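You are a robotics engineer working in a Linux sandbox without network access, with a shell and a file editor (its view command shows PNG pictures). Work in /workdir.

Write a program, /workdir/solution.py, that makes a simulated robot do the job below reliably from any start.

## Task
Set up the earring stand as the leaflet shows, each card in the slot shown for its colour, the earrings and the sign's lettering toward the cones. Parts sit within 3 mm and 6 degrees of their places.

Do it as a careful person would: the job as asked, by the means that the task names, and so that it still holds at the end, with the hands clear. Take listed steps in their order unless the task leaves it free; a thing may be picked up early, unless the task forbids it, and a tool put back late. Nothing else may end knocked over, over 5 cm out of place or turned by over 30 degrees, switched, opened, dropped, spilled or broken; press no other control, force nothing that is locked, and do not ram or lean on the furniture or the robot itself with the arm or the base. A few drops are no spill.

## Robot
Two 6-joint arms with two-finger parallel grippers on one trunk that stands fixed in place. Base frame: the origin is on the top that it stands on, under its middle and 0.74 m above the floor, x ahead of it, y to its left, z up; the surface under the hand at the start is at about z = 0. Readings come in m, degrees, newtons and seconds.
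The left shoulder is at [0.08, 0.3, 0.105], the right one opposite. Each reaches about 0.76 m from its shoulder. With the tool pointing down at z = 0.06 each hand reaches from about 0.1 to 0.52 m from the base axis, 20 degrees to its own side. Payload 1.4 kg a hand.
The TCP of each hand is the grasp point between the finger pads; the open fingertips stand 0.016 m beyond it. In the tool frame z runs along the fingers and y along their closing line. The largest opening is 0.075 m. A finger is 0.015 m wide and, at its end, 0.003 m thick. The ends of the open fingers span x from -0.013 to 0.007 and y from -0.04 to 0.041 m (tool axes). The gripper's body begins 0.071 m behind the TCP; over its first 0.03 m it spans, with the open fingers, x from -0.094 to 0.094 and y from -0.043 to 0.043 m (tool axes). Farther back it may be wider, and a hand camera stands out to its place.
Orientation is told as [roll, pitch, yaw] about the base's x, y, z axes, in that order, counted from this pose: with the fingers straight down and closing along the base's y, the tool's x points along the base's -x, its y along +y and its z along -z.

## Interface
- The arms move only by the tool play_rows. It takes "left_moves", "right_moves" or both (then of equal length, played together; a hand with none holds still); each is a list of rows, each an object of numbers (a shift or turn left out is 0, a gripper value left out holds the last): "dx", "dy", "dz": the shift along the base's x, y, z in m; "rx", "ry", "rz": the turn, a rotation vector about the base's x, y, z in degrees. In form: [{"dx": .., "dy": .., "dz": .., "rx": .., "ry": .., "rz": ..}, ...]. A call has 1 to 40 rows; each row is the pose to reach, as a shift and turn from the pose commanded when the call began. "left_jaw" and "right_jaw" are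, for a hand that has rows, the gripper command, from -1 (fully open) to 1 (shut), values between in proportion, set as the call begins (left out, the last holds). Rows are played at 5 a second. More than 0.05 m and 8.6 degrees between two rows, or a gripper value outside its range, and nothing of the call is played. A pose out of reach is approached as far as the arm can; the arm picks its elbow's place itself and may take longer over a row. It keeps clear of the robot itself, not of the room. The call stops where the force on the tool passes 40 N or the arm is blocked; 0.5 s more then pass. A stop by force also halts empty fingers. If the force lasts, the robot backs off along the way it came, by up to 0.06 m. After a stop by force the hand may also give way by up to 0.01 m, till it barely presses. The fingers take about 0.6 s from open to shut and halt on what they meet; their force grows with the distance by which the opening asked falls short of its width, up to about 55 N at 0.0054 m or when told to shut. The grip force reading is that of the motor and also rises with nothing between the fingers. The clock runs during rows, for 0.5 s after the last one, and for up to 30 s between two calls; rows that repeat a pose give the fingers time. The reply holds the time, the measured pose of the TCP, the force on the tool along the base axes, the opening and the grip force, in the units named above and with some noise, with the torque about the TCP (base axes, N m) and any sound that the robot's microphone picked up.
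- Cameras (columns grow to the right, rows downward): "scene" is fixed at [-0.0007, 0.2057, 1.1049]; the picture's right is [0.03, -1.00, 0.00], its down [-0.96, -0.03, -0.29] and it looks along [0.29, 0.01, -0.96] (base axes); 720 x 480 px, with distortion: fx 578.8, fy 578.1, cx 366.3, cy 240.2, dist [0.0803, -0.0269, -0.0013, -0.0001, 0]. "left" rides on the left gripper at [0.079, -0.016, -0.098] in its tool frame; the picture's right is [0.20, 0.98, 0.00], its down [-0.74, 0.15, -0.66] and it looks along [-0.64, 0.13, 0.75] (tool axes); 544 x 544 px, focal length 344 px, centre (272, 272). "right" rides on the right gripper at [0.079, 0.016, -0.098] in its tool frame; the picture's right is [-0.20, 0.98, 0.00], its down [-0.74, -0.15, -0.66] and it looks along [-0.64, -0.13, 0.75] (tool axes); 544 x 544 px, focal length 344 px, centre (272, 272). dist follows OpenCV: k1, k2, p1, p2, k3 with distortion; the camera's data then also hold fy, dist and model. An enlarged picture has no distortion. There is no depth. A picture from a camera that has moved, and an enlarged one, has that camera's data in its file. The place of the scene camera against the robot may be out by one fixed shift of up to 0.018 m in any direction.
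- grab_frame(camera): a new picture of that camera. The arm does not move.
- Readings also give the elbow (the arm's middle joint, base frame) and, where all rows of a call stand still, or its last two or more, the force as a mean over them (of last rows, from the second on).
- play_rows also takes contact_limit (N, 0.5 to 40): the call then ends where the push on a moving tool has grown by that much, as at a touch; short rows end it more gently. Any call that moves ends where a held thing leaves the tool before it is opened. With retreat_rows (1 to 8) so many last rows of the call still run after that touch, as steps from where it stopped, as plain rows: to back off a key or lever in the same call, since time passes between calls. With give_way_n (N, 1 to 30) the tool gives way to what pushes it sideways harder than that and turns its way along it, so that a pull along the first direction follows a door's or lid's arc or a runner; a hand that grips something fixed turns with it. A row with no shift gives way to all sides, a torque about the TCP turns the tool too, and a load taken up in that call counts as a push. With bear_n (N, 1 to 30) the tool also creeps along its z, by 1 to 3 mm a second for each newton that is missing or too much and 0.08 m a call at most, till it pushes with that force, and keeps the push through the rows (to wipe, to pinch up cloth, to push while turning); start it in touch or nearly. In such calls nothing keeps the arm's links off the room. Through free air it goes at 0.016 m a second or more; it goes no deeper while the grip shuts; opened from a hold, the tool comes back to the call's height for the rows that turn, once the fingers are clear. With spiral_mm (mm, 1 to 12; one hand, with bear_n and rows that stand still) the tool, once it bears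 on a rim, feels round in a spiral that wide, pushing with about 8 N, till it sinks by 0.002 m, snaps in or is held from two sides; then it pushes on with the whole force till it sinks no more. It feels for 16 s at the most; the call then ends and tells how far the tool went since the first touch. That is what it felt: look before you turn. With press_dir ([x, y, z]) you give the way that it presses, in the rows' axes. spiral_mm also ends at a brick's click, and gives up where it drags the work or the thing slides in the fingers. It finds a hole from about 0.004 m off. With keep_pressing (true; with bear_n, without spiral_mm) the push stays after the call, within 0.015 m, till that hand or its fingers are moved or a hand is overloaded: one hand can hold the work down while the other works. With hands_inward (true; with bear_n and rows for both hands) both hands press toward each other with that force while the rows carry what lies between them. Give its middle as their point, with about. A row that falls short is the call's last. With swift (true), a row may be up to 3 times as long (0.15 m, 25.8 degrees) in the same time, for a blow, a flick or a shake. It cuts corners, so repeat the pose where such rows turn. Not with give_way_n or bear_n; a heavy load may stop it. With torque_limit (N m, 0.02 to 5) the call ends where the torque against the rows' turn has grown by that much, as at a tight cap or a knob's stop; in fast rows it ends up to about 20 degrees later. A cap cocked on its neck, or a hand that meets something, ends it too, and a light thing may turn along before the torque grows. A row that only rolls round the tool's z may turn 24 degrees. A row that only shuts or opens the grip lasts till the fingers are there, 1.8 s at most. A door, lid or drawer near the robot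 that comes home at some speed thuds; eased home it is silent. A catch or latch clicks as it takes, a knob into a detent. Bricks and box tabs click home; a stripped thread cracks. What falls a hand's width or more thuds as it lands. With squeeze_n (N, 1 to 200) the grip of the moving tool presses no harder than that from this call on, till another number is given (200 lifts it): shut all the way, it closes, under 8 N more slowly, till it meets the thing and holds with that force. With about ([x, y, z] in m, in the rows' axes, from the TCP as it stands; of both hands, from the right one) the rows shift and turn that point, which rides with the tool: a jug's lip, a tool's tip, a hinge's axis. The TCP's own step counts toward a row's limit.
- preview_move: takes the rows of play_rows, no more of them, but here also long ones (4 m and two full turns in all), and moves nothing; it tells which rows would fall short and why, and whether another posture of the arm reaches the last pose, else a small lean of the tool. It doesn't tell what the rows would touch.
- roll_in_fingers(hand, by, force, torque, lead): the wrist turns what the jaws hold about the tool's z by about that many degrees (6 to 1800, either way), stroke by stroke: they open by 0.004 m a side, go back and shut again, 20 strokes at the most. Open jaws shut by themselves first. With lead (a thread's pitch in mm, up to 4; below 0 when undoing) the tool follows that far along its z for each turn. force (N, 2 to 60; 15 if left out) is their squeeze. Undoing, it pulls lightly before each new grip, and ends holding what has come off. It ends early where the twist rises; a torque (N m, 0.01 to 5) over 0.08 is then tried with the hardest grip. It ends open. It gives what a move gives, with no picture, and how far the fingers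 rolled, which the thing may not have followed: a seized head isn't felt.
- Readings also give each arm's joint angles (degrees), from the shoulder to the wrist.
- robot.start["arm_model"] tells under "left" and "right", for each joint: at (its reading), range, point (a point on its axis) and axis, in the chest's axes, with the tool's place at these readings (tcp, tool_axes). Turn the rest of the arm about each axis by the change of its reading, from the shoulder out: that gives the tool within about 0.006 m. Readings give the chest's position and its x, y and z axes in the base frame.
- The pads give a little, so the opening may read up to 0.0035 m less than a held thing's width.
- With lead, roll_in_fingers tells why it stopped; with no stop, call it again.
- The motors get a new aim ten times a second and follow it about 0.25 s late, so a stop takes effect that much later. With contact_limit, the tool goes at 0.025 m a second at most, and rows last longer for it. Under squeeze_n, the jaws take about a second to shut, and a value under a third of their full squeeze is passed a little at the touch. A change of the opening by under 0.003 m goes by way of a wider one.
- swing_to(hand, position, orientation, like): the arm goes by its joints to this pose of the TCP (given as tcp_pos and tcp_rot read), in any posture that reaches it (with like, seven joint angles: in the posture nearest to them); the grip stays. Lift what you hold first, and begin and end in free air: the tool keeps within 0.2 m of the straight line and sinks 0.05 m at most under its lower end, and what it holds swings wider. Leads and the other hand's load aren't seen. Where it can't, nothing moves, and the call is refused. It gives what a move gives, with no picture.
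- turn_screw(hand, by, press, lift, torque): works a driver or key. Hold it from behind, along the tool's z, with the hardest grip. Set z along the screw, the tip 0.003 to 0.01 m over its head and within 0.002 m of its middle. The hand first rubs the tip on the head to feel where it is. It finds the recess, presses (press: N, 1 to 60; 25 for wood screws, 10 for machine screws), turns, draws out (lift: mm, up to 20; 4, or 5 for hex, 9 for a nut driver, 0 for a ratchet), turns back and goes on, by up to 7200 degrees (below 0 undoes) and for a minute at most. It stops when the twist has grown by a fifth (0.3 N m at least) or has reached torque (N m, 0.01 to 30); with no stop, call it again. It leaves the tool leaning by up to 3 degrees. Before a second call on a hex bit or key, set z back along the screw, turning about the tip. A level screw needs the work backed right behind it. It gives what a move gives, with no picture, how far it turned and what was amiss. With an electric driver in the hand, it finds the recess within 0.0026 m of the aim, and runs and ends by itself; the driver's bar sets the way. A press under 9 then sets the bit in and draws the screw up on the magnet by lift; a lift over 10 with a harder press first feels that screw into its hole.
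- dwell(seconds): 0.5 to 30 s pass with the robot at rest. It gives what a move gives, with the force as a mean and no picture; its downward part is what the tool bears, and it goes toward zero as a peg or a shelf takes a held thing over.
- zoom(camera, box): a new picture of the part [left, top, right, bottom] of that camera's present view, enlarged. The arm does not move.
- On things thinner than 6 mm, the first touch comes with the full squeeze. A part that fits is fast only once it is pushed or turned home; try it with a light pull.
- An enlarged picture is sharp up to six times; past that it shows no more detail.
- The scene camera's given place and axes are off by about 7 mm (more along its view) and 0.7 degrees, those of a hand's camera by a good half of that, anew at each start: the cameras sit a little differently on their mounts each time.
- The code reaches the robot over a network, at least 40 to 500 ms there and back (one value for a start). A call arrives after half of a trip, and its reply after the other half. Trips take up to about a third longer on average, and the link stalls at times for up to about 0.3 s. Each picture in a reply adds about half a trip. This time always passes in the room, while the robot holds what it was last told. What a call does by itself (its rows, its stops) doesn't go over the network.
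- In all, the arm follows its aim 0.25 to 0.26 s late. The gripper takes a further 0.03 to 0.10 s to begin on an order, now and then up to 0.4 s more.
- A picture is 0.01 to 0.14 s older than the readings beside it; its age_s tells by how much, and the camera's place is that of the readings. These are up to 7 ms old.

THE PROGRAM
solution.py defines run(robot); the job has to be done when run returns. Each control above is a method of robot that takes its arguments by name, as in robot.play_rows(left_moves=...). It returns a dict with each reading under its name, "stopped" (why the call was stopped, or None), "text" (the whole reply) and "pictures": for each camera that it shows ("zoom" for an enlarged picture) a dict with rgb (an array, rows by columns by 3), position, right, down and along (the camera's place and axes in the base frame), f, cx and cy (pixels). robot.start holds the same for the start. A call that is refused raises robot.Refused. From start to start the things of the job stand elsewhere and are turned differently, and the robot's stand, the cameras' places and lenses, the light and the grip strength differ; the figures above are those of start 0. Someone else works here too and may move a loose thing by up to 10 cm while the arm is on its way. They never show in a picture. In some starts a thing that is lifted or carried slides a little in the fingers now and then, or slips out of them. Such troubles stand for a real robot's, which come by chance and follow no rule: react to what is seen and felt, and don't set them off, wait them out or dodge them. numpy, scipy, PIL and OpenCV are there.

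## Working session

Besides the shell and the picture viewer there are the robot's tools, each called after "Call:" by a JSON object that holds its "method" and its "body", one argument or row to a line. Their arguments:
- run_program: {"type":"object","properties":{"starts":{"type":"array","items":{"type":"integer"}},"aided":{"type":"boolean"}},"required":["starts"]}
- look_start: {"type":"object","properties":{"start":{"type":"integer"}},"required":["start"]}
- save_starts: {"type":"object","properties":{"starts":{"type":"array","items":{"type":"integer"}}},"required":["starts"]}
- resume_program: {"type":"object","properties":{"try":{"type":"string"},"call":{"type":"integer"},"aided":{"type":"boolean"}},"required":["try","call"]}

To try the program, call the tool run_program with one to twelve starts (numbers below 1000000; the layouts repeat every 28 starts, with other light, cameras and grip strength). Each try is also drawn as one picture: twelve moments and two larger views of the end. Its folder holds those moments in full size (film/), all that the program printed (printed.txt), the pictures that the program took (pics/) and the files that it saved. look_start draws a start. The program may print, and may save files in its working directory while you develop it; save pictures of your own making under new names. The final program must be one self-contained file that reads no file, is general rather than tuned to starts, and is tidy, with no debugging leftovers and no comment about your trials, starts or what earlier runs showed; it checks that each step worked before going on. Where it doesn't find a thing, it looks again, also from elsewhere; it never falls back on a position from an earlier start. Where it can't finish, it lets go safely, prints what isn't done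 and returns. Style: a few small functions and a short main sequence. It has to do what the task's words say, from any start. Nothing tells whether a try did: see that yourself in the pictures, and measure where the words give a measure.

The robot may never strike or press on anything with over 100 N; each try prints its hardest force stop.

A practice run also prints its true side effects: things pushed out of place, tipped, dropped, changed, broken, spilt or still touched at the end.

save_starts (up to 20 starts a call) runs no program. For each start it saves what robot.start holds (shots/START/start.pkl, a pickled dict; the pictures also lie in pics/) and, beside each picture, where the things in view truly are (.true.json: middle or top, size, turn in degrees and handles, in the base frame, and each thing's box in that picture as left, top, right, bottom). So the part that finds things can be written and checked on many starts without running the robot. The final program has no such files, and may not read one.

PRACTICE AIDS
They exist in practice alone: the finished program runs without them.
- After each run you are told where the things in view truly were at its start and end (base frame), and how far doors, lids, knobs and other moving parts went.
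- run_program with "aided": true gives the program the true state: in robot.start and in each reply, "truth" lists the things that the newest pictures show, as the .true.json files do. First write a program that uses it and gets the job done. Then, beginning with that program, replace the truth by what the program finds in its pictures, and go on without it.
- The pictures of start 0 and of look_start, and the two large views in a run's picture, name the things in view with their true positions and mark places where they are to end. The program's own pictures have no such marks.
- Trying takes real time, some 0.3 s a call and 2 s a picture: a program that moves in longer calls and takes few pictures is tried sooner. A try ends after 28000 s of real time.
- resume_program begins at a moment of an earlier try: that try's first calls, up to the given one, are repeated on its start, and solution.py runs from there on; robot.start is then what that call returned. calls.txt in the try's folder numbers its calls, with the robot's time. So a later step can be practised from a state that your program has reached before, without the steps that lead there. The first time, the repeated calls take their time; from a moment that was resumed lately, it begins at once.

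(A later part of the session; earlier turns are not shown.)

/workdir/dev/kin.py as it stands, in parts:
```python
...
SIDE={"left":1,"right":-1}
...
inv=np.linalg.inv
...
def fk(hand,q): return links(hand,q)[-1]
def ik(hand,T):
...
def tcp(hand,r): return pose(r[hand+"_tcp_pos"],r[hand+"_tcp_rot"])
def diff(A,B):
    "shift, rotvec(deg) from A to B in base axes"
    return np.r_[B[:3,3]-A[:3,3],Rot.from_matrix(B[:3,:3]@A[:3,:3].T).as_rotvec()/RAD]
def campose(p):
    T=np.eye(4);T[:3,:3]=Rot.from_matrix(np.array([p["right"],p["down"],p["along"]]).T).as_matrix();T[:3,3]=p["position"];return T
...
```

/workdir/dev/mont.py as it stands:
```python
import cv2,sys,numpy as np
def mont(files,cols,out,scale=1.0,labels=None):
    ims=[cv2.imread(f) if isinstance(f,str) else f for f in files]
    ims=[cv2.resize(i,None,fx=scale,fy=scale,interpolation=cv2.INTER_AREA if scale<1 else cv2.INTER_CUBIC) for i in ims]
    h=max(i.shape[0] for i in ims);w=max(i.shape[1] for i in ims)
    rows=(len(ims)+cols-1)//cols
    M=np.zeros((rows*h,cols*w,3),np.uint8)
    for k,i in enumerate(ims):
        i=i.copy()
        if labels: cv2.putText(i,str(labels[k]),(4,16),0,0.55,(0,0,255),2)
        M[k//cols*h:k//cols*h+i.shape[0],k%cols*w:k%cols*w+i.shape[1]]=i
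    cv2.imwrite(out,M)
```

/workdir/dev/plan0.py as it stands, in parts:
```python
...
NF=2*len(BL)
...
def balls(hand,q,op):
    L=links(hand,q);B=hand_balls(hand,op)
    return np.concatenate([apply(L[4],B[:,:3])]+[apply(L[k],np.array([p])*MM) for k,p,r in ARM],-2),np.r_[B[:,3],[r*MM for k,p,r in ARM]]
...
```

View /workdir/v/leaf6.png

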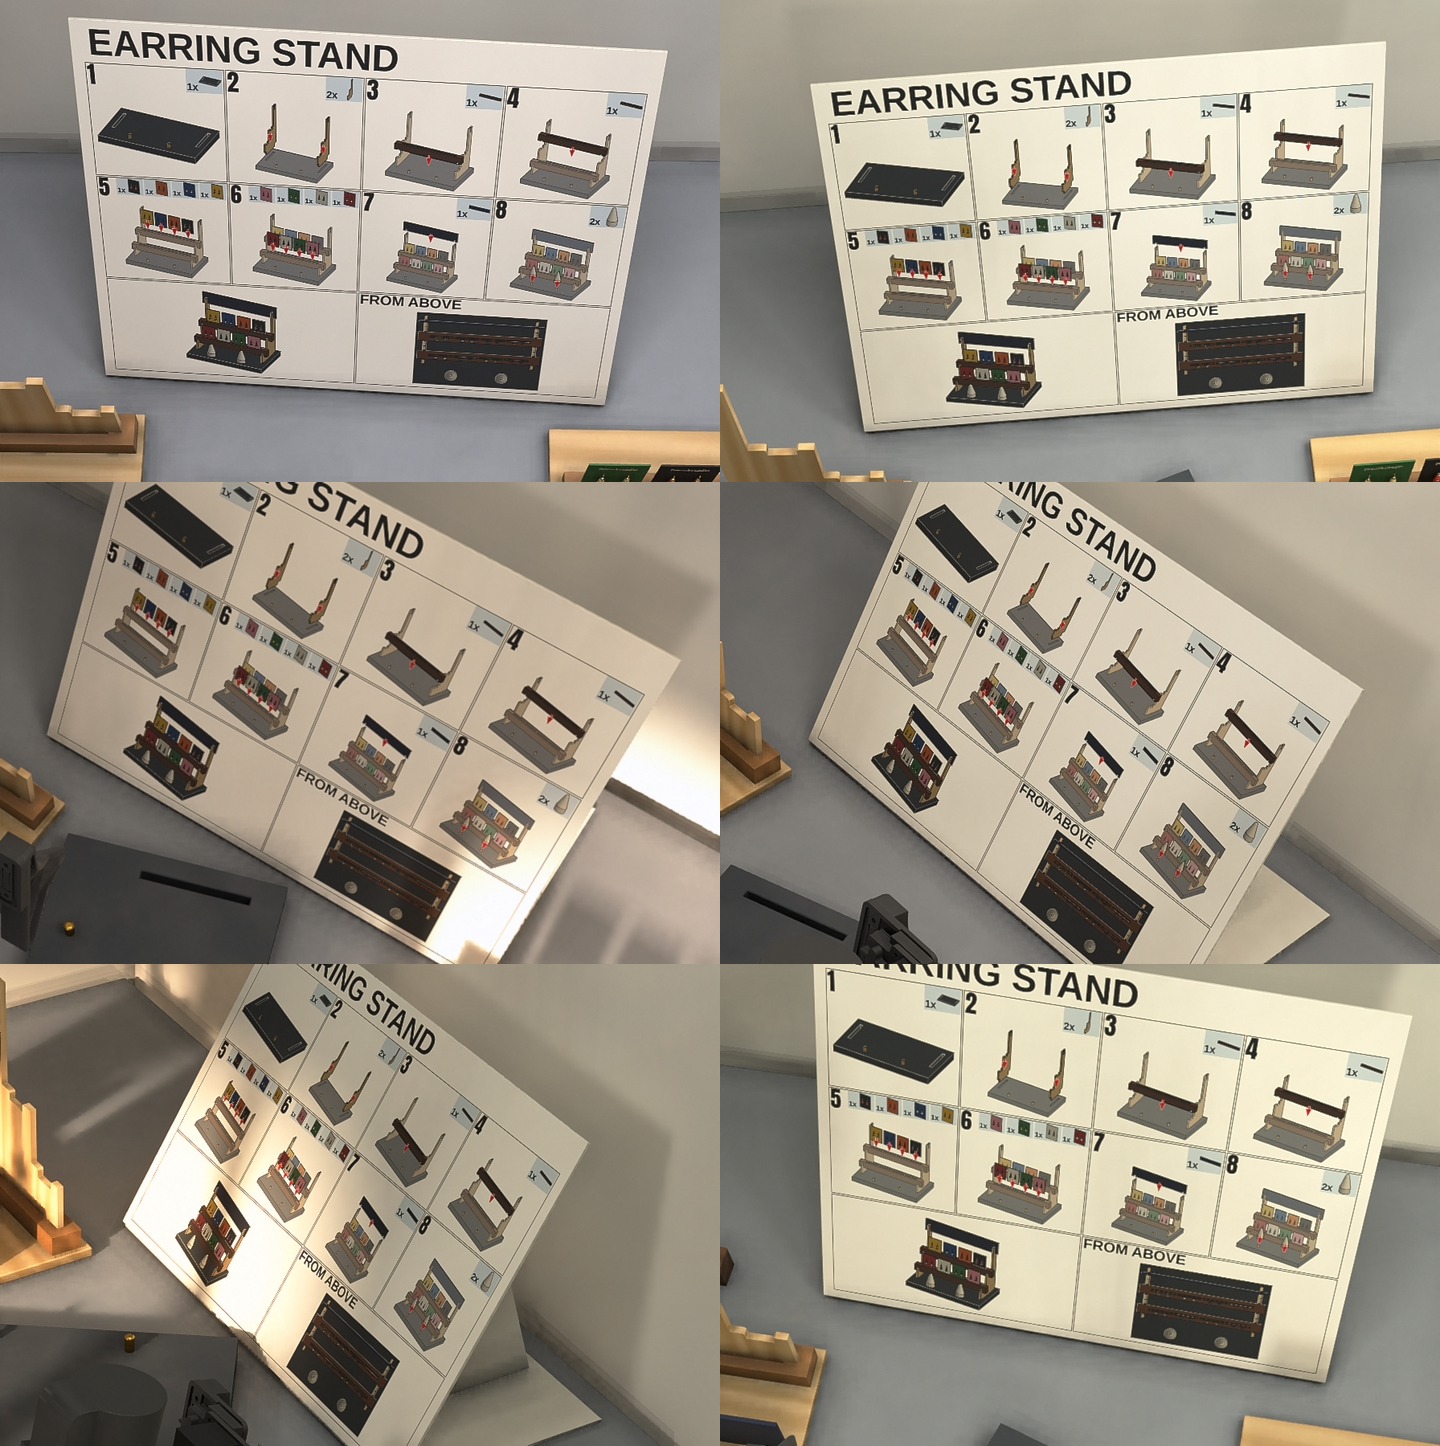

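View /workdir/v/full6.png

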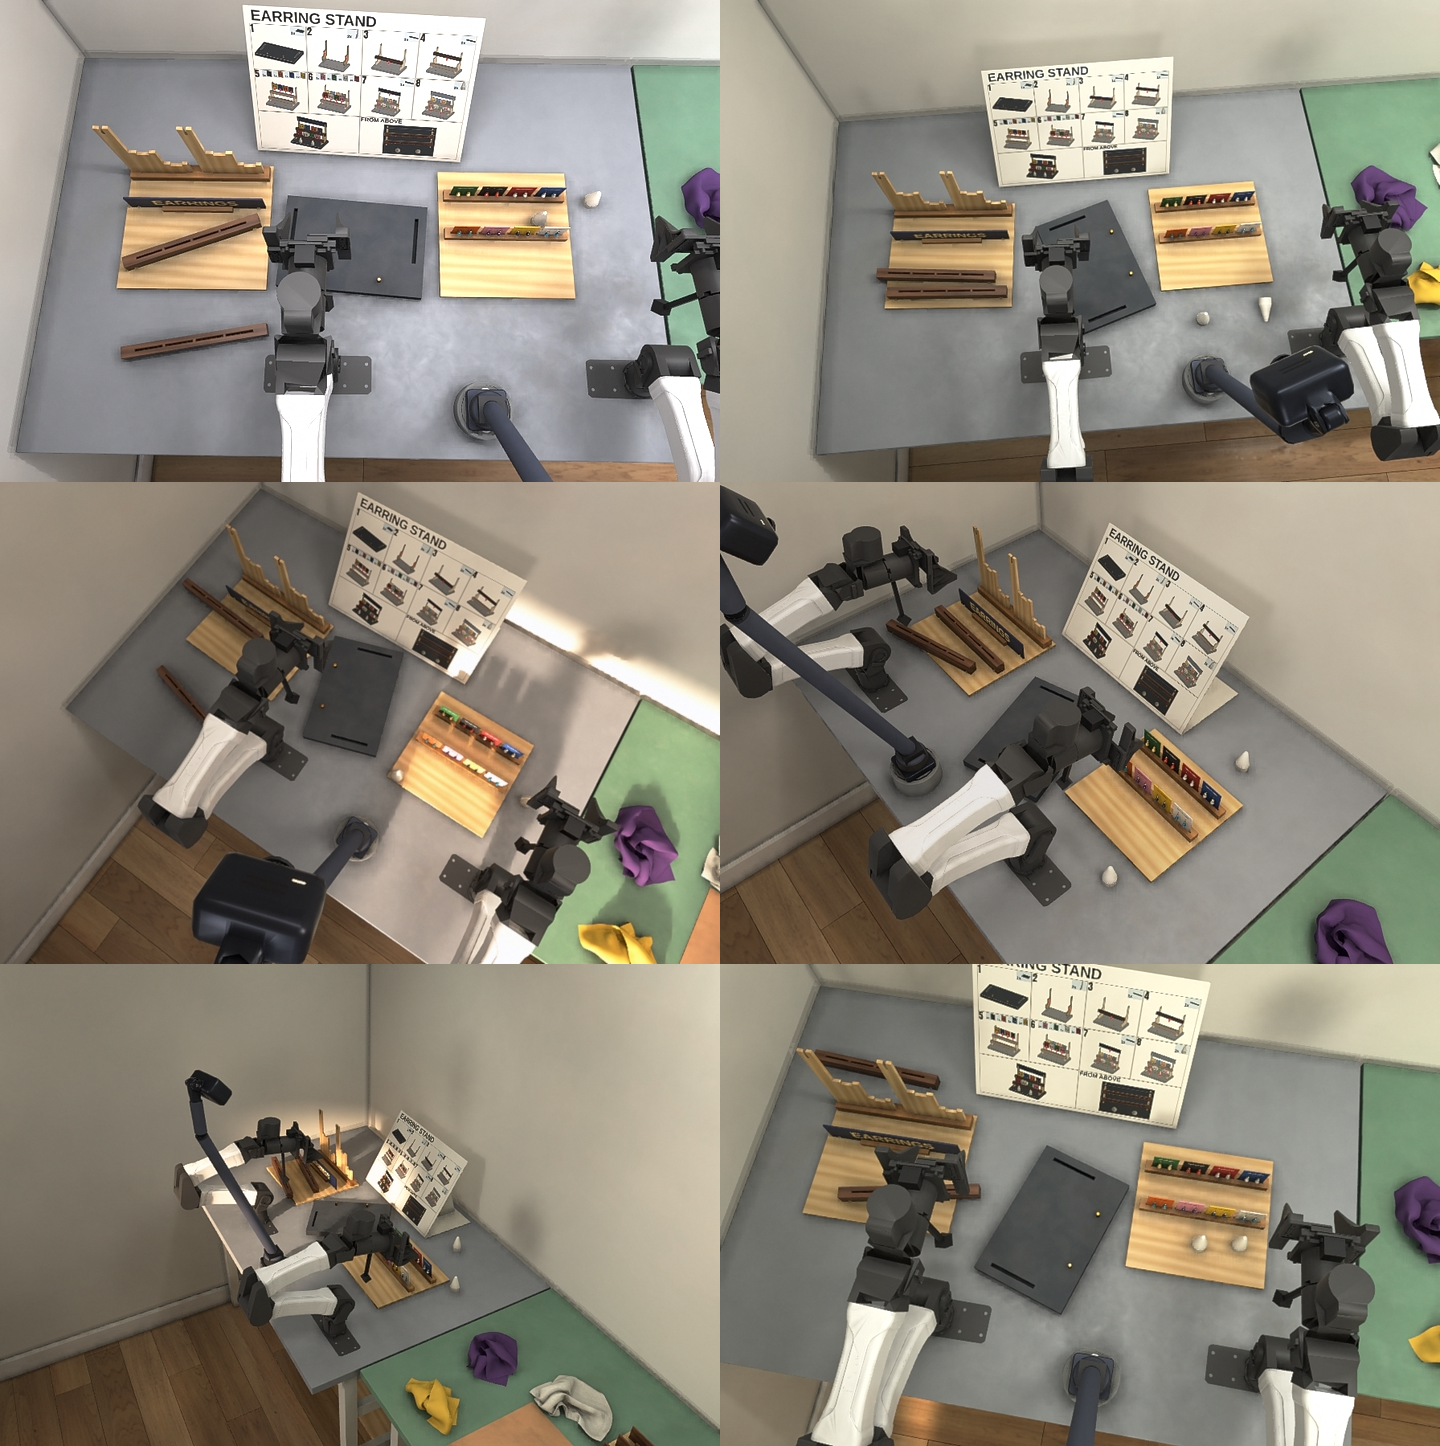

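```bash
cd /workdir/dev; export OMP_NUM_THREADS=1; time python feas.py; cat > f2.py <<'E'
from kin import *
import pickle
np.set_printoptions(precision=2,suppress=True,linewidth=180)
out=pickle.load(open(f'../runs/008_start2/e4.pkl','rb'))
for h in ['right']:
    for i,(t,Q,r) in enumerate(out[:32]):
        print(t,(Q[h]-out[i-1][1][h]).round(1),ik(h,tcp(h,r))-Q[h],diff(fk(h,Q[h]),tcp(h,r))[:3]*1e3)
print(out[3][2]['text'])
E
python f2.py
```

```text
 0  -94 [0.3  0.24] (>l)    L       (>lr)   L       (lr>)   R       (lr>lr) L       (lr>lr) LR      LR      LR      (l>r)   (lr>l)  (>lr)  
 1  -90 [0.29 0.05] (l>lr)  LR      (>lr)   (>lr)   R       R       R       R       R       R       LR      R       L       LR      (>lr)  
 2   18 [0.28 0.22] (>lr)   (l>lr)  L       L       (r>l)   (r>lr)  (lr>l)  (r>l)   (r>lr)  (r>lr)  (r>l)   (r>l)   (l>l)   (>lr)   (>r)   
 3   12 [0.34 0.25] (>lr)   L       L       L       L       L       L       L       L       L       L       L       (l>l)   (>lr)   (>lr)  
 4 -166 [0.33 0.17] (>lr)   L       (>lr)   L       R       R       R       (lr>l)  R       R       R       R       L       L       (>l)   
 5    6 [0.27 0.14] (>lr)   L       L       (>lr)   (r>l)   (r>lr)  L       (lr>l)  R       R       (lr>lr) (lr>lr) L       (>lr)   (>lr)  
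 6 -175 [0.24 0.05] (l>lr)  L       L       L       R       R       R       (lr>)   R       R       R       R       (l>r)   R       (>lr)  
 7 -150 [0.23 0.04] (l>lr)  L       L       L       R       R       R       R       R       R       R       LR      (l>r)   R       (>lr)  
 8  180 [0.34 0.24] (>lr)   L       (>l)    L       (lr>l)  (lr>l)  (lr>l)  (lr>l)  (lr>l)  (lr>l)  (lr>l)  (lr>l)  L       (>l)    L      
 9  -92 [0.29 0.04] (l>lr)  LR      L       LR      R       R       R       R       R       R       LR      R       L       (>lr)   R      
10   -5 [0.34 0.  ] (l>lr)  (lr>lr) (>lr)   LR      R       R       L       (lr>lr) R       R       R       R       L       R       (>r)   
11 -162 [0.29 0.2 ] (>lr)   L       L       (>lr)   (lr>lr) R       R       (lr>l)  R       R       R       R       L       (>l)    L      
12  -93 [0.3  0.13] (l>lr)  L       L       L       R       R       LR      LR      R       LR      LR      LR      (l>r)   (>lr)   (>lr)  
13  -90 [0.3  0.24] (>l)    L       (>lr)   L       (lr>)   R       (lr>lr) L       R       LR      LR      LR      (l>r)   (>l)    (>lr)  
14  -90 [0.32 0.05] (l>lr)  L       L       (>lr)   R       R       LR      R       R       R       R       R       (l>lr)  (>lr)   (>lr)  
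15   10 [0.31 0.08] (l>lr)  (l>lr)  L       L       R       R       L       (lr>l)  R       R       L       L       L       (>lr)   (>lr)  
16   20 [ 0.25 -0.08] (>lr)   R       LR      L       R       R       R       R       R       R       R       R       (lr>r)  (>r)    (>r)   
17  173 [0.28 0.2 ] (>lr)   L       L       L       (lr>l)  (r>l)   (lr>l)  (r>l)   (lr>l)  (lr>l)  (r>l)   (lr>l)  L       (>l)    (>l)   
18  -97 [0.33 0.14] (>l)    L       L       L       R       R       LR      R       R       LR      LR      LR      (l>r)   (>lr)   LR     
19  -90 [0.3  0.24] (>l)    L       L       L       (lr>)   R       (lr>lr) L       R       LR      LR      LR      (l>r)   (lr>l)  (>lr)  
20 -179 [0.34 0.29] (>lr)   L       L       (>l)    (lr>l)  (lr>l)  (lr>l)  (lr>l)  (lr>l)  (lr>l)  (lr>l)  (lr>l)  L       (>l)    (>l)   
21   21 [0.25 0.05] (l>lr)  LR      L       L       (r>)    R       L       R       R       R       LR      LR      (l>r)   R       R      
22   84 [ 0.24 -0.06] (>r)    (l>lr)  L       LR      R       R       R       R       R       R       R       R       L       (>lr)   (>lr)  
23  146 [0.34 0.14] (>lr)   L       L       L       (lr>l)  (r>l)   (lr>l)  (r>l)   (r>l)   (r>l)   (r>l)   (lr>l)  L       (>l)   
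24  -91 [0.29 0.25] (>l)    L       (>lr)   L       (lr>)   R       (lr>lr) L       R       LR      LR      LR      (l>r)   L       LR     
25  172 [0.35 0.08] (l>lr)  L       (>lr)   L       R       R       R       (r>l)   R       R       R       R       L       (>l)    L      
26  -18 [0.26 0.12] (>lr)   L       (>lr)   L       (r>l)   (r>l)   L       (lr>l)  (r>l)   (r>l)   (r>l)   LR      L       LR      R      
27  -92 [0.3  0.23] (>l)    L       L       L       (lr>)   R       (lr>lr) L       R       LR      LR      LR      (l>r)   L       (>lr)  
big [-40.6  10.4  -2.5  19.  -10.7 -21.4] [-0.06  0.54 -0.62  0.28 -0.05  0.16] [ 1.6  -0.51  0.34]
big [ -0.3 -26.3   1.6 -14.9  -0.2   0.5] [-0.21  0.15 -0.16  0.3   0.32  0.22] [-0.42 -0.2  -0.41]
big [  0. -45.  55. -45.   0.   0.] [ 0.01  0.34 -0.3   0.26 -0.02  0.02] [0.15 0.   0.1 ]
big [ 40.  60. -55.  40.  10.  20.] [-0.14 -0.51  0.6  -0.27 -0.14  0.07] [-0.32 -1.82 -0.48]
big [  1.7   3.7   0.7   7.   19.  -59.7] [-0.14  0.01 -0.18  0.18 -0.12  0.43] [ 0.79 -0.89  0.32]
big [ -4.9  -4.9  -8.2 -13.   -8.7  77.3] [ 0.21  0.14  0.11  0.16  0.06 -0.13] [-1.24  1.03 -1.97]
big [  6.2  -0.5   1.7   9.6  -8.7 -40.4] [-0.2  -0.02  0.12 -0.39  0.15  0.22] [1.46 0.24 0.22]
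big [ -1.5  -0.8   4.1   2.7 -17.9  37.6] [ 0.13  0.19 -0.25  0.06  0.3  -0.13] [-0.38  1.82  0.21]
big [ -4.1  -3.    0.9  -1.5   0.2 -68.5] [-0.03  0.16 -0.22  0.36  0.3   0.4 ] [-0.85 -0.07 -0.22]
big [ -2.2  12.7  -1.4 -11.1  23.9 105. ] [ 0.08 -0.37  0.24 -0.21 -0.12 -0.25] [-0.8  -0.23  1.16]
big [ 12.   -7.7   6.3   6.3  -6.  -17. ] [-0.19  0.24 -0.11 -0.2   0.18  0.23] [ 1.59  0.79 -0.18]
big [ -0.3   8.1 -11.9   5.9  27.1  20.6] [-0.05 -0.19  0.5   5.11 -1.41 -1.  ] [-11.   -17.58 -11.89]
big [ -6.8  -7.5   7.8  -5.8 -28.9 -54.9] [-0.04  0.15 -0.15  0.12  0.16  0.39] [ 0.28  0.18 -0.08]
fine [0.1 0.2 0.2 0.1 0.2 0.1] [-0.01  0.02 -0.07  0.03  0.21  0.16] [-0.18  0.41  0.32]
fine [0.1 0.2 0.2 0.1 0.2 0.1] [-0.22 -0.06 -0.03 -0.08 -0.03 -0.03] [ 1.08 -0.75  0.62]
fine [0.1 0.2 0.2 0.1 0.2 0.1] [-0.05 -0.02 -0.2   0.14 -0.18 -0.07] [ 0.44 -0.59  1.  ]
fine [0.1 0.2 0.2 0.1 0.2 0.1] [-0.15 -0.18  0.04 -0.13  0.08 -0.2 ] [ 0.31 -0.32  0.88]
fine [0.1 0.2 0.2 0.1 0.2 0.1] [ 0.07 -0.06 -0.09 -0.02 -0.03 -0.04] [-0.11  0.36  0.84]
fine [0.1 0.2 0.2 0.1 0.2 0.1] [-0.08 -0.02 -0.13  0.08 -0.17 -0.06] [ 0.58 -0.65  0.7 ]
fine [0.1 0.2 0.2 0.1 0.2 0.1] [-0.03 -0.19  0.13 -0.19  0.13  0.02] [-0.12  0.16  0.54]
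fine [0.1 0.2 0.2 0.1 0.2 0.1] [-0.17 -0.11  0.12 -0.02  0.09  0.1 ] [ 0.19 -0.82 -0.13]
fine [0.1 0.2 0.2 0.1 0.2 0.1] [-0.04 -0.25  0.37 -0.37 -0.14 -0.15] [ 0.31 -0.38 -0.3 ]
fine [0.1 0.2 0.2 0.1 0.2 0.1] [-0.03 -0.03 -0.13  0.16 -0.15 -0.03] [ 0.13 -0.64  0.61]
fine [0.1 0.2 0.2 0.1 0.2 0.1] [-0.2  -0.13 -0.04 -0.1   0.13 -0.04] [ 0.67 -0.28  1.11]
fine [0.1 0.2 0.2 0.1 0.2 0.1] [-0.15 -0.12  0.01  0.03 -0.05 -0.04] [ 0.41 -0.91  0.5 ]
fine [0.1 0.2 0.2 0.1 0.2 0.1] [-0.09  0.18 -0.19  0.18 -0.11 -0.13] [ 0.56 -0.42 -0.12]
fine [0.1 0.2 0.2 0.1 0.2 0.1] [ 0.01 -0.09  0.13 -0.22 -0.27 -0.21] [ 0.62 -0.23 -0.05]
fine [-0.1 -0.2 -0.2 -0.1 -0.2 -0.1] [-0.02  0.17 -0.07  0.15 -0.17  0.  ] [ 0.36 -0.52 -0.72]
fine [-0.1 -0.2 -0.2 -0.1 -0.2 -0.1] [-0.04  0.15  0.06  0.05  0.25  0.2 ] [-0.29  0.19 -1.1 ]
fine [-0.1 -0.2 -0.2 -0.1 -0.2 -0.1] [0.11 0.09 0.03 0.11 0.03 0.07] [-0.73  0.22 -0.79]
fine [-0.1 -0.2 -0.2 -0.1 -0.2 -0.1] [0.05 0.07 0.14 0.1  0.07 0.06] [-0.77 -0.14 -1.29]
fine [-0.1 -0.2 -0.2 -0.1 -0.2 -0.1] [0.06 0.11 0.2  0.08 0.11 0.07] [-0.89  0.02 -1.8 ]
time_s: 9.3
left_tcp_pos: [0.311, 0.1083, 0.2252]
left_tcp_rot: [-4.5, -36.2, -15.4]
left_wrist_force: [-0.1, 0.0, -0.9]
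left_torque: [0.0, 0.04, 0.0]
left_opening: 0.0751
left_gripper_force: 0.1
left_joint angles: [40.0, -10.5, 0.0, 95.6, 59.7, 100.0, 19.9]
left_elbow: [0.0367, 0.3165, 0.364]
right_tcp_pos: [0.2935, -0.0873, 0.2251]
right_tcp_rot: [-4.7, -36.1, 64.6]
right_wrist_force: [0.1, -0.4, 0.4]
right_torque: [0.04, -0.02, -0.03]
right_opening: 0.0748
right_gripper_force: 0.0
right_joint angles: [39.9, -10.5, 0.0, 95.6, 59.7, 80.2, -20.1]
right_elbow: [0.0396, -0.3176, 0.3659]
left joints allow a turn about the tool's z of: [140.0, -100.0]
right joints allow a turn about the tool's z of: [140.0, -100.0]
chest position: [0.0001, -0.0001, 0.105]
chest axes: [[1.0, 0.0, 0.0], [0.0, 1.0, 0.0], [0.0, 0.0, 1.0]]
real	1m17.002s
user	1m15.530s
sys	0m0.882s
```

```bash
cd /workdir/dev; export OMP_NUM_THREADS=1; cat > f2.py <<'E'
from plan0 import *
import pickle
np.set_printoptions(precision=4,suppress=True,linewidth=180)
out=pickle.load(open(f'../runs/008_start2/e4.pkl','rb'))
print(out[11][2]['text']);print(out[11][1]); print({k:v for k,v in out[11][2].items() if k!='text'})
for i in range(3,13):
    t,Q,r=out[i]
    for name,q in (('cmd',Q),('meas',{h:ik(h,tcp(h,r)) for h in SIDE})):
        (A,ra),(B,rb)=[balls(h,q[h],0.075) for h in SIDE]
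        d=np.linalg.norm(A[:,None]-B,axis=2)-ra[:,None]-rb
        print(i,name,d.min().round(3),np.unravel_index(d.argmin(),d.shape),end=' ')
    print(len(A),NF)
E
python f2.py; cat ../runs/008_start2/printed.txt; cat ../runs/008_start2/pics/000_left.json
```

```text
time_s: 31.7
left_tcp_pos: [0.2386, 0.0653, 0.1911]
left_tcp_rot: [-21.7, -5.8, 6.5]
left_wrist_force: [1.4, 2.4, 0.9]
left_torque: [-0.11, 0.02, 0.15]
left_opening: 0.0748
left_gripper_force: 0.1
left_joint angles: [40.5, -6.5, 0.0, 98.5, 68.1, 79.4, 47.7]
left_elbow: [0.0546, 0.3055, 0.3666]
right_tcp_pos: [0.2365, -0.0135, 0.2332]
right_tcp_rot: [-18.1, -40.3, 135.6]
right_wrist_force: [-3.3, -3.1, -0.9]
right_torque: [-0.03, -0.03, -0.05]
right_opening: 0.0747
right_gripper_force: 0.1
right_joint angles: [46.8, -2.7, 0.0, 87.8, 70.9, 52.6, -73.8]
right_elbow: [0.0631, -0.2958, 0.369]
left joints allow a turn about the tool's z of: [50.0, -70.0]
right joints allow a turn about the tool's z of: [200.0, -40.0]
chest position: [0.0001, -0.0001, 0.105]
chest axes: [[1.0, 0.0, 0.0], [0.0, 1.0, 0.0], [0.0, 0.0, 1.0]]
{'left': array([-41.3655,  -6.2483,  98.3783,  66.913 , -13.104 ,  47.4818]), 'right': array([46.8388, -2.5132, 87.2353, 65.8182, 38.8717, 74.8652])}
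{'stopped': None, 'time_s': 31.7, 'left_tcp_pos': [0.2386, 0.0653, 0.1911], 'left_tcp_rot': [-21.7, -5.8, 6.5], 'left_wrist_force': [1.4, 2.4, 0.9], 'left_torque': [-0.11, 0.02, 0.15], 'left_opening': 0.0748, 'left_gripper_force': 0.1, 'left_joint angles': [40.5, -6.5, 0.0, 98.5, 68.1, 79.4, 47.7], 'left_elbow': [0.0546, 0.3055, 0.3666], 'right_tcp_pos': [0.2365, -0.0135, 0.2332], 'right_tcp_rot': [-18.1, -40.3, 135.6], 'right_wrist_force': [-3.3, -3.1, -0.9], 'right_torque': [-0.03, -0.03, -0.05], 'right_opening': 0.0747, 'right_gripper_force': 0.1, 'right_joint angles': [46.8, -2.7, 0.0, 87.8, 70.9, 52.6, -73.8], 'right_elbow': [0.0631, -0.2958, 0.369], "left joints allow a turn about the tool's z of": [50.0, -70.0], "right joints allow a turn about the tool's z of": [200.0, -40.0], 'chest position': [0.0001, -0.0001, 0.105], 'chest axes': [[1.0, 0.0, 0.0], [0.0, 1.0, 0.0], [0.0, 0.0, 1.0]]}
3 cmd 0.076 (np.int64(91), np.int64(37)) 3 meas 0.078 (np.int64(91), np.int64(37)) 132 94
4 cmd 0.045 (np.int64(114), np.int64(43)) 4 meas 0.045 (np.int64(114), np.int64(43)) 132 94
5 cmd 0.15 (np.int64(131), np.int64(37)) 5 meas 0.149 (np.int64(131), np.int64(37)) 132 94
6 cmd 0.097 (np.int64(131), np.int64(37)) 6 meas 0.097 (np.int64(131), np.int64(37)) 132 94
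7 cmd 0.118 (np.int64(131), np.int64(42)) 7 meas 0.116 (np.int64(131), np.int64(42)) 132 94
8 cmd 0.1 (np.int64(131), np.int64(43)) 8 meas 0.1 (np.int64(131), np.int64(43)) 132 94
9 cmd 0.06 (np.int64(49), np.int64(42)) 9 meas 0.059 (np.int64(49), np.int64(42)) 132 94
10 cmd 0.021 (np.int64(114), np.int64(37)) 10 meas 0.02 (np.int64(114), np.int64(37)) 132 94
11 cmd -0.012 (np.int64(86), np.int64(55)) 11 meas 0.008 (np.int64(87), np.int64(58)) 132 94
12 cmd 0.076 (np.int64(91), np.int64(37)) 12 meas 0.075 (np.int64(91), np.int64(37)) 132 94
{"position": [0.3196, 0.2807, 0.2152], "right": [-0.2026, 0.9792, 0.0046], "down": [0.7569, 0.1537, 0.6353], "along": [0.6213, 0.1322, -0.7723], "f": 343.6, "cx": 272.0, "cy": 272.0, "age_s": 0.022}
```

```bash
cd /workdir/dev; export OMP_NUM_THREADS=1; cat s9.py ba.py ba1.py e3.py; cat ../runs/008_start2/pics/006_zoom.json ../runs/008_start2/pics/000_scene.json; ls ../runs/00[3-7]*/pics | head -120 | tr '\n' ' '
```

```text
from shapes import *
from mont import *
import pickle,time
np.set_printoptions(precision=2,suppress=True,linewidth=170)
o=pickle.load(open('../runs/007_start9/e3.pkl','rb'))
def scene9():
    S=[(PLINTH,onfloor((0.294,0.043),-92)),(RAILBOARD,onfloor((0.339,0.355),-90)),(CARDBOARD,onfloor((0.339,-0.26),-90)),(SIDEP,onfloor((0.447,0.43),0,0.030)),(SIDEP,onfloor((0.447,0.286),0,0.030)),
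     (RAIL,onfloor((0.309,0.355),-90,0.009)),(SIGN,onfloor((0.377,0.355),-90,0.009)),(CONE,onfloor((0.155,-0.084),0))]
    for i,c in enumerate('orange pink yellow white green black red blue'.split()):
        S.append((CARDS[c],onfloor((0.33+0.08*(i//4),-0.176-0.056*(i%4)),-90,0.012)@rot('x',4)))
    S+=[(CONE,onfloor((0.461,-0.146),0,0.009)),(RAIL,shift(0.192,0.347,0.019)@rot('z',79)@shift(z=-0.013)),(TABLE,np.eye(4))]
    return S
from shapes import *
from mont import *
import scipy.sparse as sp, scipy.sparse.linalg as spl, pickle, time
np.set_printoptions(precision=2,suppress=True,linewidth=170)
def verts(groups): return np.vstack([np.asarray(p,float)*MM for c,ps in groups for p in ps])
def bundle(make,par,objs,views,iters=6,fixed=(),intr=False,mincon=0.0):
    """objs: list of [name,T,sigma6]; views: list of dict(cam,T,extra scene,objs idx optional, sigma)"""
    names=[k for k in par if k not in fixed];p0=dict(par);T0=[o[1].copy() for o in objs];K=np.zeros(4)
    for v in views: v.setdefault('T0',v['T'].copy())
    for it in range(iters):
        G=make(par);SH={k:Shape(*g) for k,g in G.items()};V={k:verts(g) for k,g in G.items()}
        dV={k:[] for k in G}
        for n in names:
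            G2=make({**par,n:par[n]+0.01})
            for k in G:
                v2=verts(G2[k]);dV[k].append((v2-V[k])/0.01 if v2.shape==V[k].shape else V[k]*0)
        dV={k:np.array(v) for k,v in dV.items()}
        EI={k:np.linalg.norm(SH[k].edges[:,:2,None]-V[k],axis=-1).argmin(-1) for k in G}
        nv,no,npar=len(views),len(objs),len(names);n=6*nv+6*no+npar+4
        Js,rs,ws=[],[],[]
        for a,v in enumerate(views):
            cam=v['cam'];sel=v.get('objs',range(no));S=[(SH[objs[j][0]],objs[j][1]) for j in sel]+v['extra'](v['T'])
            P,N,W,D,r,w,size=measure(cam,v['T'],S,range(len(sel)),4 if it<iters//2 else 2.5,gap=6)
            w=w*(size>=mincon)
            J=np.zeros((len(P),n),np.float32)
            J[:,6*a:6*a+6]=-np.einsum('ni,nij->nj',N,jac(cam,P,np.eye(4)))*[MM,MM,MM,RAD,RAD,RAD]
            for jj,j in enumerate(sel):
                k=np.flatnonzero(W==jj)
                if not len(k): continue
                M=inv(v['T'])@objs[j][1];Jo=np.einsum('ni,nij->nj',N[k],jac(cam,P[k],M))
                J[k,6*nv+6*j:6*nv+6*j+6]=Jo*[MM,MM,MM,RAD,RAD,RAD]
                nm=objs[j][0];e=SH[nm].edges;L=apply(inv(M),P[k]);d=e[:,1]-e[:,0]
                t=np.clip(((L[:,None]-e[:,0])*d).sum(-1)/(d*d).sum(-1),0,1);ei=np.linalg.norm(e[:,0]+t[...,None]*d-L[:,None],axis=-1).argmin(1);t=t[np.arange(len(k)),ei]
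                dL=dV[nm][:,EI[nm][ei,0]]*(1-t)[:,None]+dV[nm][:,EI[nm][ei,1]]*t[:,None]
                J[k,6*nv+6*no:-4]=np.einsum('pnk,nk->np',dL,Jo[:,:3])
            if intr:
                x=P[:,:2]/P[:,2:];J[:,-4]=(N*x).sum(1);J[:,-3:-1]=N;J[:,-1]=(N*x).sum(1)*(x*x).sum(1)
            Js.append(sp.csr_matrix(J));rs.append(r);ws.append(w*np.clip(0.25/P[:,2],0.2,1));v['q']=((w>0.2)&(abs(r)<1)).mean() if len(w) else 0
        J=sp.vstack(Js).astype(float);r=np.concatenate(rs);w=np.concatenate(ws)
        U=np.array([MM]*3+[RAD]*3)
        sig=np.r_[np.concatenate([v.get('sigma',[30]*3+[10]*3) for v in views]),np.concatenate([o[2] for o in objs]),[5.]*npar,[5]*4]
        cur=np.r_[np.concatenate([untwist(inv(v['T0'])@v['T'])/U for v in views]),np.concatenate([untwist(inv(t)@o[1])/U for t,o in zip(T0,objs)]),[par[k]-p0[k] for k in names],[0]*4]
        dz=np.zeros(n)
        for c in ((3,2,1.5) if it<iters//2 else (1.5,1,0.7,0.5)):
            k=w/(1+((r-J@dz)/c)**2)**2;H=(J.T@sp.diags(k)@J).toarray()+np.diag(1/sig**2)
            dz=np.linalg.solve(H,J.T@(k*r)-cur/sig**2)
        for a,v in enumerate(views): v['T']=v['T']@twist(dz[6*a:6*a+6]*U)
        for j,o in enumerate(objs): o[1]=o[1]@twist(dz[6*nv+6*j:6*nv+6*j+6]*U)
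        for i,k in enumerate(names): par[k]+=dz[6*nv+6*no+i]
        print(it,'med',np.median(abs(r[w>0.2])).round(3),'q',np.mean([v['q'] for v in views]).round(3),dz[-4:],flush=True)
    sd=np.sqrt(np.diag(inv(H)))[6*nv+6*no:-4]
    print(' '.join('%s=%.2f(%.2f)'%(k,par[k],s) for k,s in zip(names,sd)))
    return SH
PAR=dict(ph=20,sx=120,sw=7.5,s0=-22,s1=68,sd=2,px=56,py=-66,pr=4,pt=36,
 st=6,post=36,step=-13,h1=40,h2=88,n2=11,n1=-37,nw=23.5,nd=7,tn=48.5,tw=5,td=164,top=182,
 rn=7.5,rd=7,rnx=120,rsl=51,rsw=4,rsd=15,rp=56,gn=7.5,gd=8,gx=120,gt=4,
 cr=14,ch=14,ct=4,cz=54,bx=260,by=260,bz=9,kl=270,ky=108,kw=26,kz=29,ml=130,m0=28,m1=35.5,m2=40.5,m3=48,mz=21,
 cbx=260,cby=260,ql=244,qw=18,qy0=-9,qy1=71,qz=23,qs=51,qt=4,cw=48,cth=1.6,chh=64)
def make(p):
    class P: pass
    P.__dict__
    g=type('g',(),p)
    G=dict(plinth=[(SLATE,carve(span(0,280),span(0,184),(0,g.ph),*[(span(x,g.sw),(g.s0,g.s1),(g.sd,99)) for x in (-g.sx,g.sx)])),(BRASS,[lathe([(g.pr,g.ph),(g.pr,g.pt)],x,g.py,12) for x in (-g.px,g.px)])],
    side=[(OAK,carve(span(0,g.st),span(0,122),(0,g.top),((-9,9),(-99,g.post),(g.h2,300)),((-9,9),(-99,g.step),(g.h1,300)),((-9,9),span(g.n2,g.nw),(g.h2-g.nd,300)),((-9,9),span(g.n1,g.nw),(g.h1-g.nd,300)),((-9,9),span(g.tn,g.tw),(g.td,300))))],
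    rail=[(WALNUT,carve(span(0,270),span(0,22),(0,26),*[(span(x,g.rn),(-20,20),(-1,g.rd)) for x in (-g.rnx,g.rnx)],*[(span(x*g.rp,g.rsl),span(0,g.rsw),(g.rsd,29)) for x in (-1.5,-.5,.5,1.5)]))],
    sign=[(NAVY,carve(span(0,270),span(0,g.gt),(0,48),*[(span(x,g.gn),(-20,20),(-1,g.gd)) for x in (-g.gx,g.gx)]))],
    cone=[(CHALK,[lathe([(g.cr,0),(g.cr,g.ch),(g.ct,g.cz)])])],
    rb=[(BEECH,[box(span(0,g.bx),span(0,g.by),(0,g.bz))]),(TEAK,[box(span(0,g.kl),span(g.ky,g.kw),(g.bz,g.kz)),box(span(0,g.ml),(g.m0,g.m1),(g.bz,g.mz)),box(span(0,g.ml),(g.m2,g.m3),(g.bz,g.mz))])],
    cb=[(BEECH,[box(span(0,g.cbx),span(0,g.cby),(0,g.bz))]),(TEAK,sum([carve(span(0,g.ql),span(y,g.qw),(g.bz,g.qz),*[(span(x,g.qs),span(y,g.qt),(12,29)) for x in (-84,-28,28,84)]) for y in (g.qy0,g.qy1)],[]))])
    for k,c in CARDCOL.items(): G[k]=[(c,[box(span(0,g.cw),span(0,g.cth),(0,g.chh))])]
    return G
from ba import *
from s9 import o,scene9
S=scene9();G=fingers(0.075);GR=Shape((BLACK,[p*[1e3,-1e3,1e3] for p in G.pieces]))
nm='plinth rb cb side side rail sign cone orange pink yellow white green black red blue cone rail'.split()
fl=[1,1,.01,.001,.001,1];fr=[3,3,3,3,3,3]
sg=[fl,fl,fl,fr,fr,[1,1,2,.001,.001,1],fr,[1,1,.01,.001,.001,.001]]+[fr]*8+[[1,1,1,.001,.001,.001],[5]*3+[10]*3]
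objs=[[n,s[1],g] for n,s,g in zip(nm,S,sg)]
views=[]
for i,(h,tag,q,r,pic) in enumerate(o):
    if pic is None or tag=='fine': continue
    cam=Cam(pic);Tt=tcp(h,r);ct=inv(cam.T)@Tt
    extra=lambda T,ct=ct,h=h:[(TABLE,np.eye(4)),(G if h=='left' else GR,T@ct)]
    X,ql,H=fit(cam,cam.T,S[:-1]+extra(cam.T),list(range(16)),Tt,[6,6,6,3,3,3])
    views.append(dict(cam=cam,T=inv(X)@cam.T,extra=extra,i=i))
par=dict(PAR)
SH=bundle(make,par,objs,views,10,intr=True)
print([(v['i'],round(v['q'],2)) for v in views])
for ob in objs: print(ob[0],ob[1][:3,3]*1e3,Rot.from_matrix(ob[1][:3,:3]).as_euler('xyz',True))
pickle.dump((par,objs,{v['i']:v['T'] for v in views}),open('ba1.pkl','wb'))
ims=[]
for v in views:
    if v['i'] in (0,3,108,111,120,132): ims.append(draw(v['cam'],v['T'],[(SH[a[0]],a[1]) for a in objs]+v['extra'](v['T']),range(len(objs)),1.2))
mont(ims,3,'../v/a.png')
import pickle
def run(robot):
    r=robot.start;out=[];tr={t['name']:t for t in r['truth']}
    Q={h:joints(h,r) for h in SIDE};rng=np.random.default_rng(1)
    CAM={h:inv(tcp(h,r))@campose(r['pictures'][h]) for h in SIDE}
    def goq(h,q2):
        nonlocal r
        P=jpath(h,Q[h],q2);r=play(robot,h,fk(h,Q[h]),P+[P[-1]]*2);Q[h]=q2
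    def shot(h,tag):
        out.append((h,tag,Q[h].copy(),{k:v for k,v in r.items() if k not in('pictures','truth')},robot.grab_frame(camera=h)['pictures'][h]))
    def safe(h,q,zmin):
        T=fk(h,q);P=(T[...,None,:,:]@np.array([[0,.04,.016,1],[0,-.04,.016,1],[.1,0,-.1,1],[-.1,.06,-.05,1],[-.1,-.06,-.05,1],[-.044,0,-.2,1]])[...,None])[...,:3,0]
        ok=(P[...,2]>zmin)&(P[...,0]<0.45+np.maximum(0,P[...,2]-0.1)*0.3)&((P[...,0]<0.38)|(P[...,1]<0.17)|(P[...,2]>0.26))&(P[...,0]>0.1)
        return ok.all(-1)
    def view(h,X,d0,d1,zmin=0.095):
        for it in range(200):
            n=4000
            T=shift(*(X+rng.uniform([-.2,-.2,0.05],[.2,.2,.3],(n,3))).T)@rot('z',rng.uniform(-180,180,n))@rot('y',rng.uniform(-50,30,n))@rot('x',rng.uniform(-35,35,n))@DOWN
            q=ik(h,T);c=(inv(T@CAM[h])@np.r_[X,1])[:,:3]
            ok=(margin(q)>6)&(c[:,2]>d0)&(c[:,2]<d1)&(abs(c[:,0])<0.15*c[:,2])&(c[:,1]<-0.1*c[:,2])&(c[:,1]>-0.4*c[:,2])
            for k in np.flatnonzero(ok):
                if safe(h,np.linspace(Q[h],q[k],20),zmin-0.02).all() and safe(h,q[k],zmin): return q[k]
    goq('left',ik('left',pose([0.3,0.2,0.2],[0,-20,-20])))
    P=np.array(tr['slate plinth']['centre'])
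    for i in range(22):
        q=view('left',P,0.18,0.36)
        if q is not None: goq('left',q);shot('left','plinth')
    goq('left',ik('left',pose([0.28,0.12,0.12],[0,-10,-40])));shot('left','step')
    for ax in range(3):
        for d in [1]*10+[-1]*14+[1]*4:
            v=np.zeros(3);v[ax]=d*0.001
            r=robot.play_rows(left_moves=[dict(zip(('dx','dy','dz'),v))]*2)
            out.append(('left','fine',v,{k:v for k,v in r.items() if k not in('pictures','truth')},robot.grab_frame(camera='left')['pictures']['left'] if len(out)%2 else None))
    for X in ([0.31,0.26,0.03],[0.377,0.26,0.04],[0.447,0.29,0.08],[0.447,0.32,0.18],[0.4,0.36,0.05]):
        for i in range(2):
            q=view('left',np.array(X),0.14,0.28)
            if q is not None: goq('left',q);shot('left','parts')
    goq('left',ik('left',pose([0.25,0.4,0.22],[0,-25,20])))
    goq('right',ik('right',pose([0.3,-0.25,0.2],[0,-20,20])))
    for i in range(14):
        q=view('right',P,0.18,0.36)
        if q is not None: goq('right',q);shot('right','plinth')
    for X in ([0.33,-0.2,0.03],[0.33,-0.32,0.03],[0.155,-0.084,0.027]):
        for i in range(2):
            q=view('right',np.array(X),0.14,0.25,0.1)
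            if q is not None: goq('right',q);shot('right','cards')
    pickle.dump(out,open('e3.pkl','wb'))
{"position": [-0.2111, 0.2649, 1.4224], "right": [-0.0898, -0.996, 0.0], "down": [-0.9249, 0.0834, -0.3709], "along": [0.3694, -0.0333, -0.9287], "f": 1935.6, "cx": 402.9, "cy": 592.8, "age_s": 0.064}{"position": [-0.2111, 0.2649, 1.4224], "right": [-0.0898, -0.996, 0.0], "down": [-0.9249, 0.0834, -0.3709], "along": [0.3694, -0.0333, -0.9287], "f": 637.8, "cx": 366.3, "cy": 240.2, "fy": 637.0, "dist": [0.0803, -0.0269, -0.0013, -0.0001, 0], "model": "radial", "age_s": 0.081}../runs/003_start0/pics: 000_left.json 000_left.png 000_right.json 000_right.png 000_scene.json 000_scene.png 003_scene.json 003_scene.png 004_zoom.json 004_zoom.png  ../runs/004_start0/pics: 000_left.json 000_left.png 000_right.json 000_right.png 000_scene.json 000_scene.png 003_scene.json 003_scene.png 004_zoom.json 004_zoom.png 005_zoom.json 005_zoom.png 006_zoom.json 006_zoom.png 007_zoom.json 007_zoom.png 008_zoom.json 008_zoom.png 009_zoom.json 009_zoom.png 010_zoom.json 010_zoom.png 011_zoom.json 011_zoom.png 012_zoom.json 012_zoom.png 013_zoom.json 013_zoom.png  ../runs/005_start32/pics: 000_left.json 000_left.png 000_right.json 000_right.png 000_scene.json 000_scene.png 005_zoom.json 005_zoom.png 006_right.json 006_right.png 010_zoom.json 010_zoom.png 011_right.json 011_right.png 014_zoom.json 014_zoom.png 015_right.json 015_right.png  ../runs/006_start37/pics: 000_left.json 000_left.png 000_right.json 000_right.png 000_scene.json 000_scene.png 007_scene.json 007_scene.png 008_zoom.json 008_zoom.png 009_zoom.json 009_zoom.png 010_zoom.json 010_zoom.png 011_zoom.json 011_zoom.png 012_zoom.json 012_zoom.png 013_zoom.json 013_zoom.png 014_zoom.json 014_zoom.png 015_zoom.json 015_zoom.png 016_zoom.json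 016_zoom.png  ../runs/007_start9/pics: 000_left.json 000_left.png 000_right.json 000_right.png 000_scene.json 000_scene.png 004_left.json 004_left.png 006_left.json 006_left.png 009_left.json 009_left.png 012_left.json 012_left.png 015_left.json 015_left.png 017_left.json 017_left.png 020_left.json 020_left.png 022_left.json 022_left.png 024_left.json 024_left.png 027_left.json 027_left.png 029_left.json 029_left.png 032_left.json 
```

```bash
cd /workdir/dev; export OMP_NUM_THREADS=1; cat > g1.py <<'E'
from s9 import *
ims=[]
for h in SIDE:
    P=np.array([x[4]['rgb'] for x in o if x[0]==h and x[4] is not None and x[1]!='fine']).astype(np.float32)
    m=np.median(P,0); sd=P.std(0).mean(-1)
    a=np.clip(255*(m/140)**0.7,0,255).astype(np.uint8)[...,::-1]
    ims.append(cv2.resize(a[220:],None,fx=2.5,fy=2.5,interpolation=cv2.INTER_CUBIC))
    x=[x for x in o if x[0]==h and x[4] is not None][0]
    print(h,(inv(tcp(h,x[3]))@campose(x[4])).round(4))
mont(ims,1,'../v/a.png')
E
python g1.py
```

```text
left [[ 0.2  -0.74 -0.64  0.08]
 [ 0.98  0.15  0.13 -0.02]
 [ 0.   -0.66  0.75 -0.1 ]
 [ 0.    0.    0.    1.  ]]
right [[-0.2  -0.74 -0.64  0.08]
 [ 0.98 -0.15 -0.13  0.02]
 [-0.   -0.66  0.75 -0.1 ]
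 [ 0.    0.    0.    1.  ]]
```

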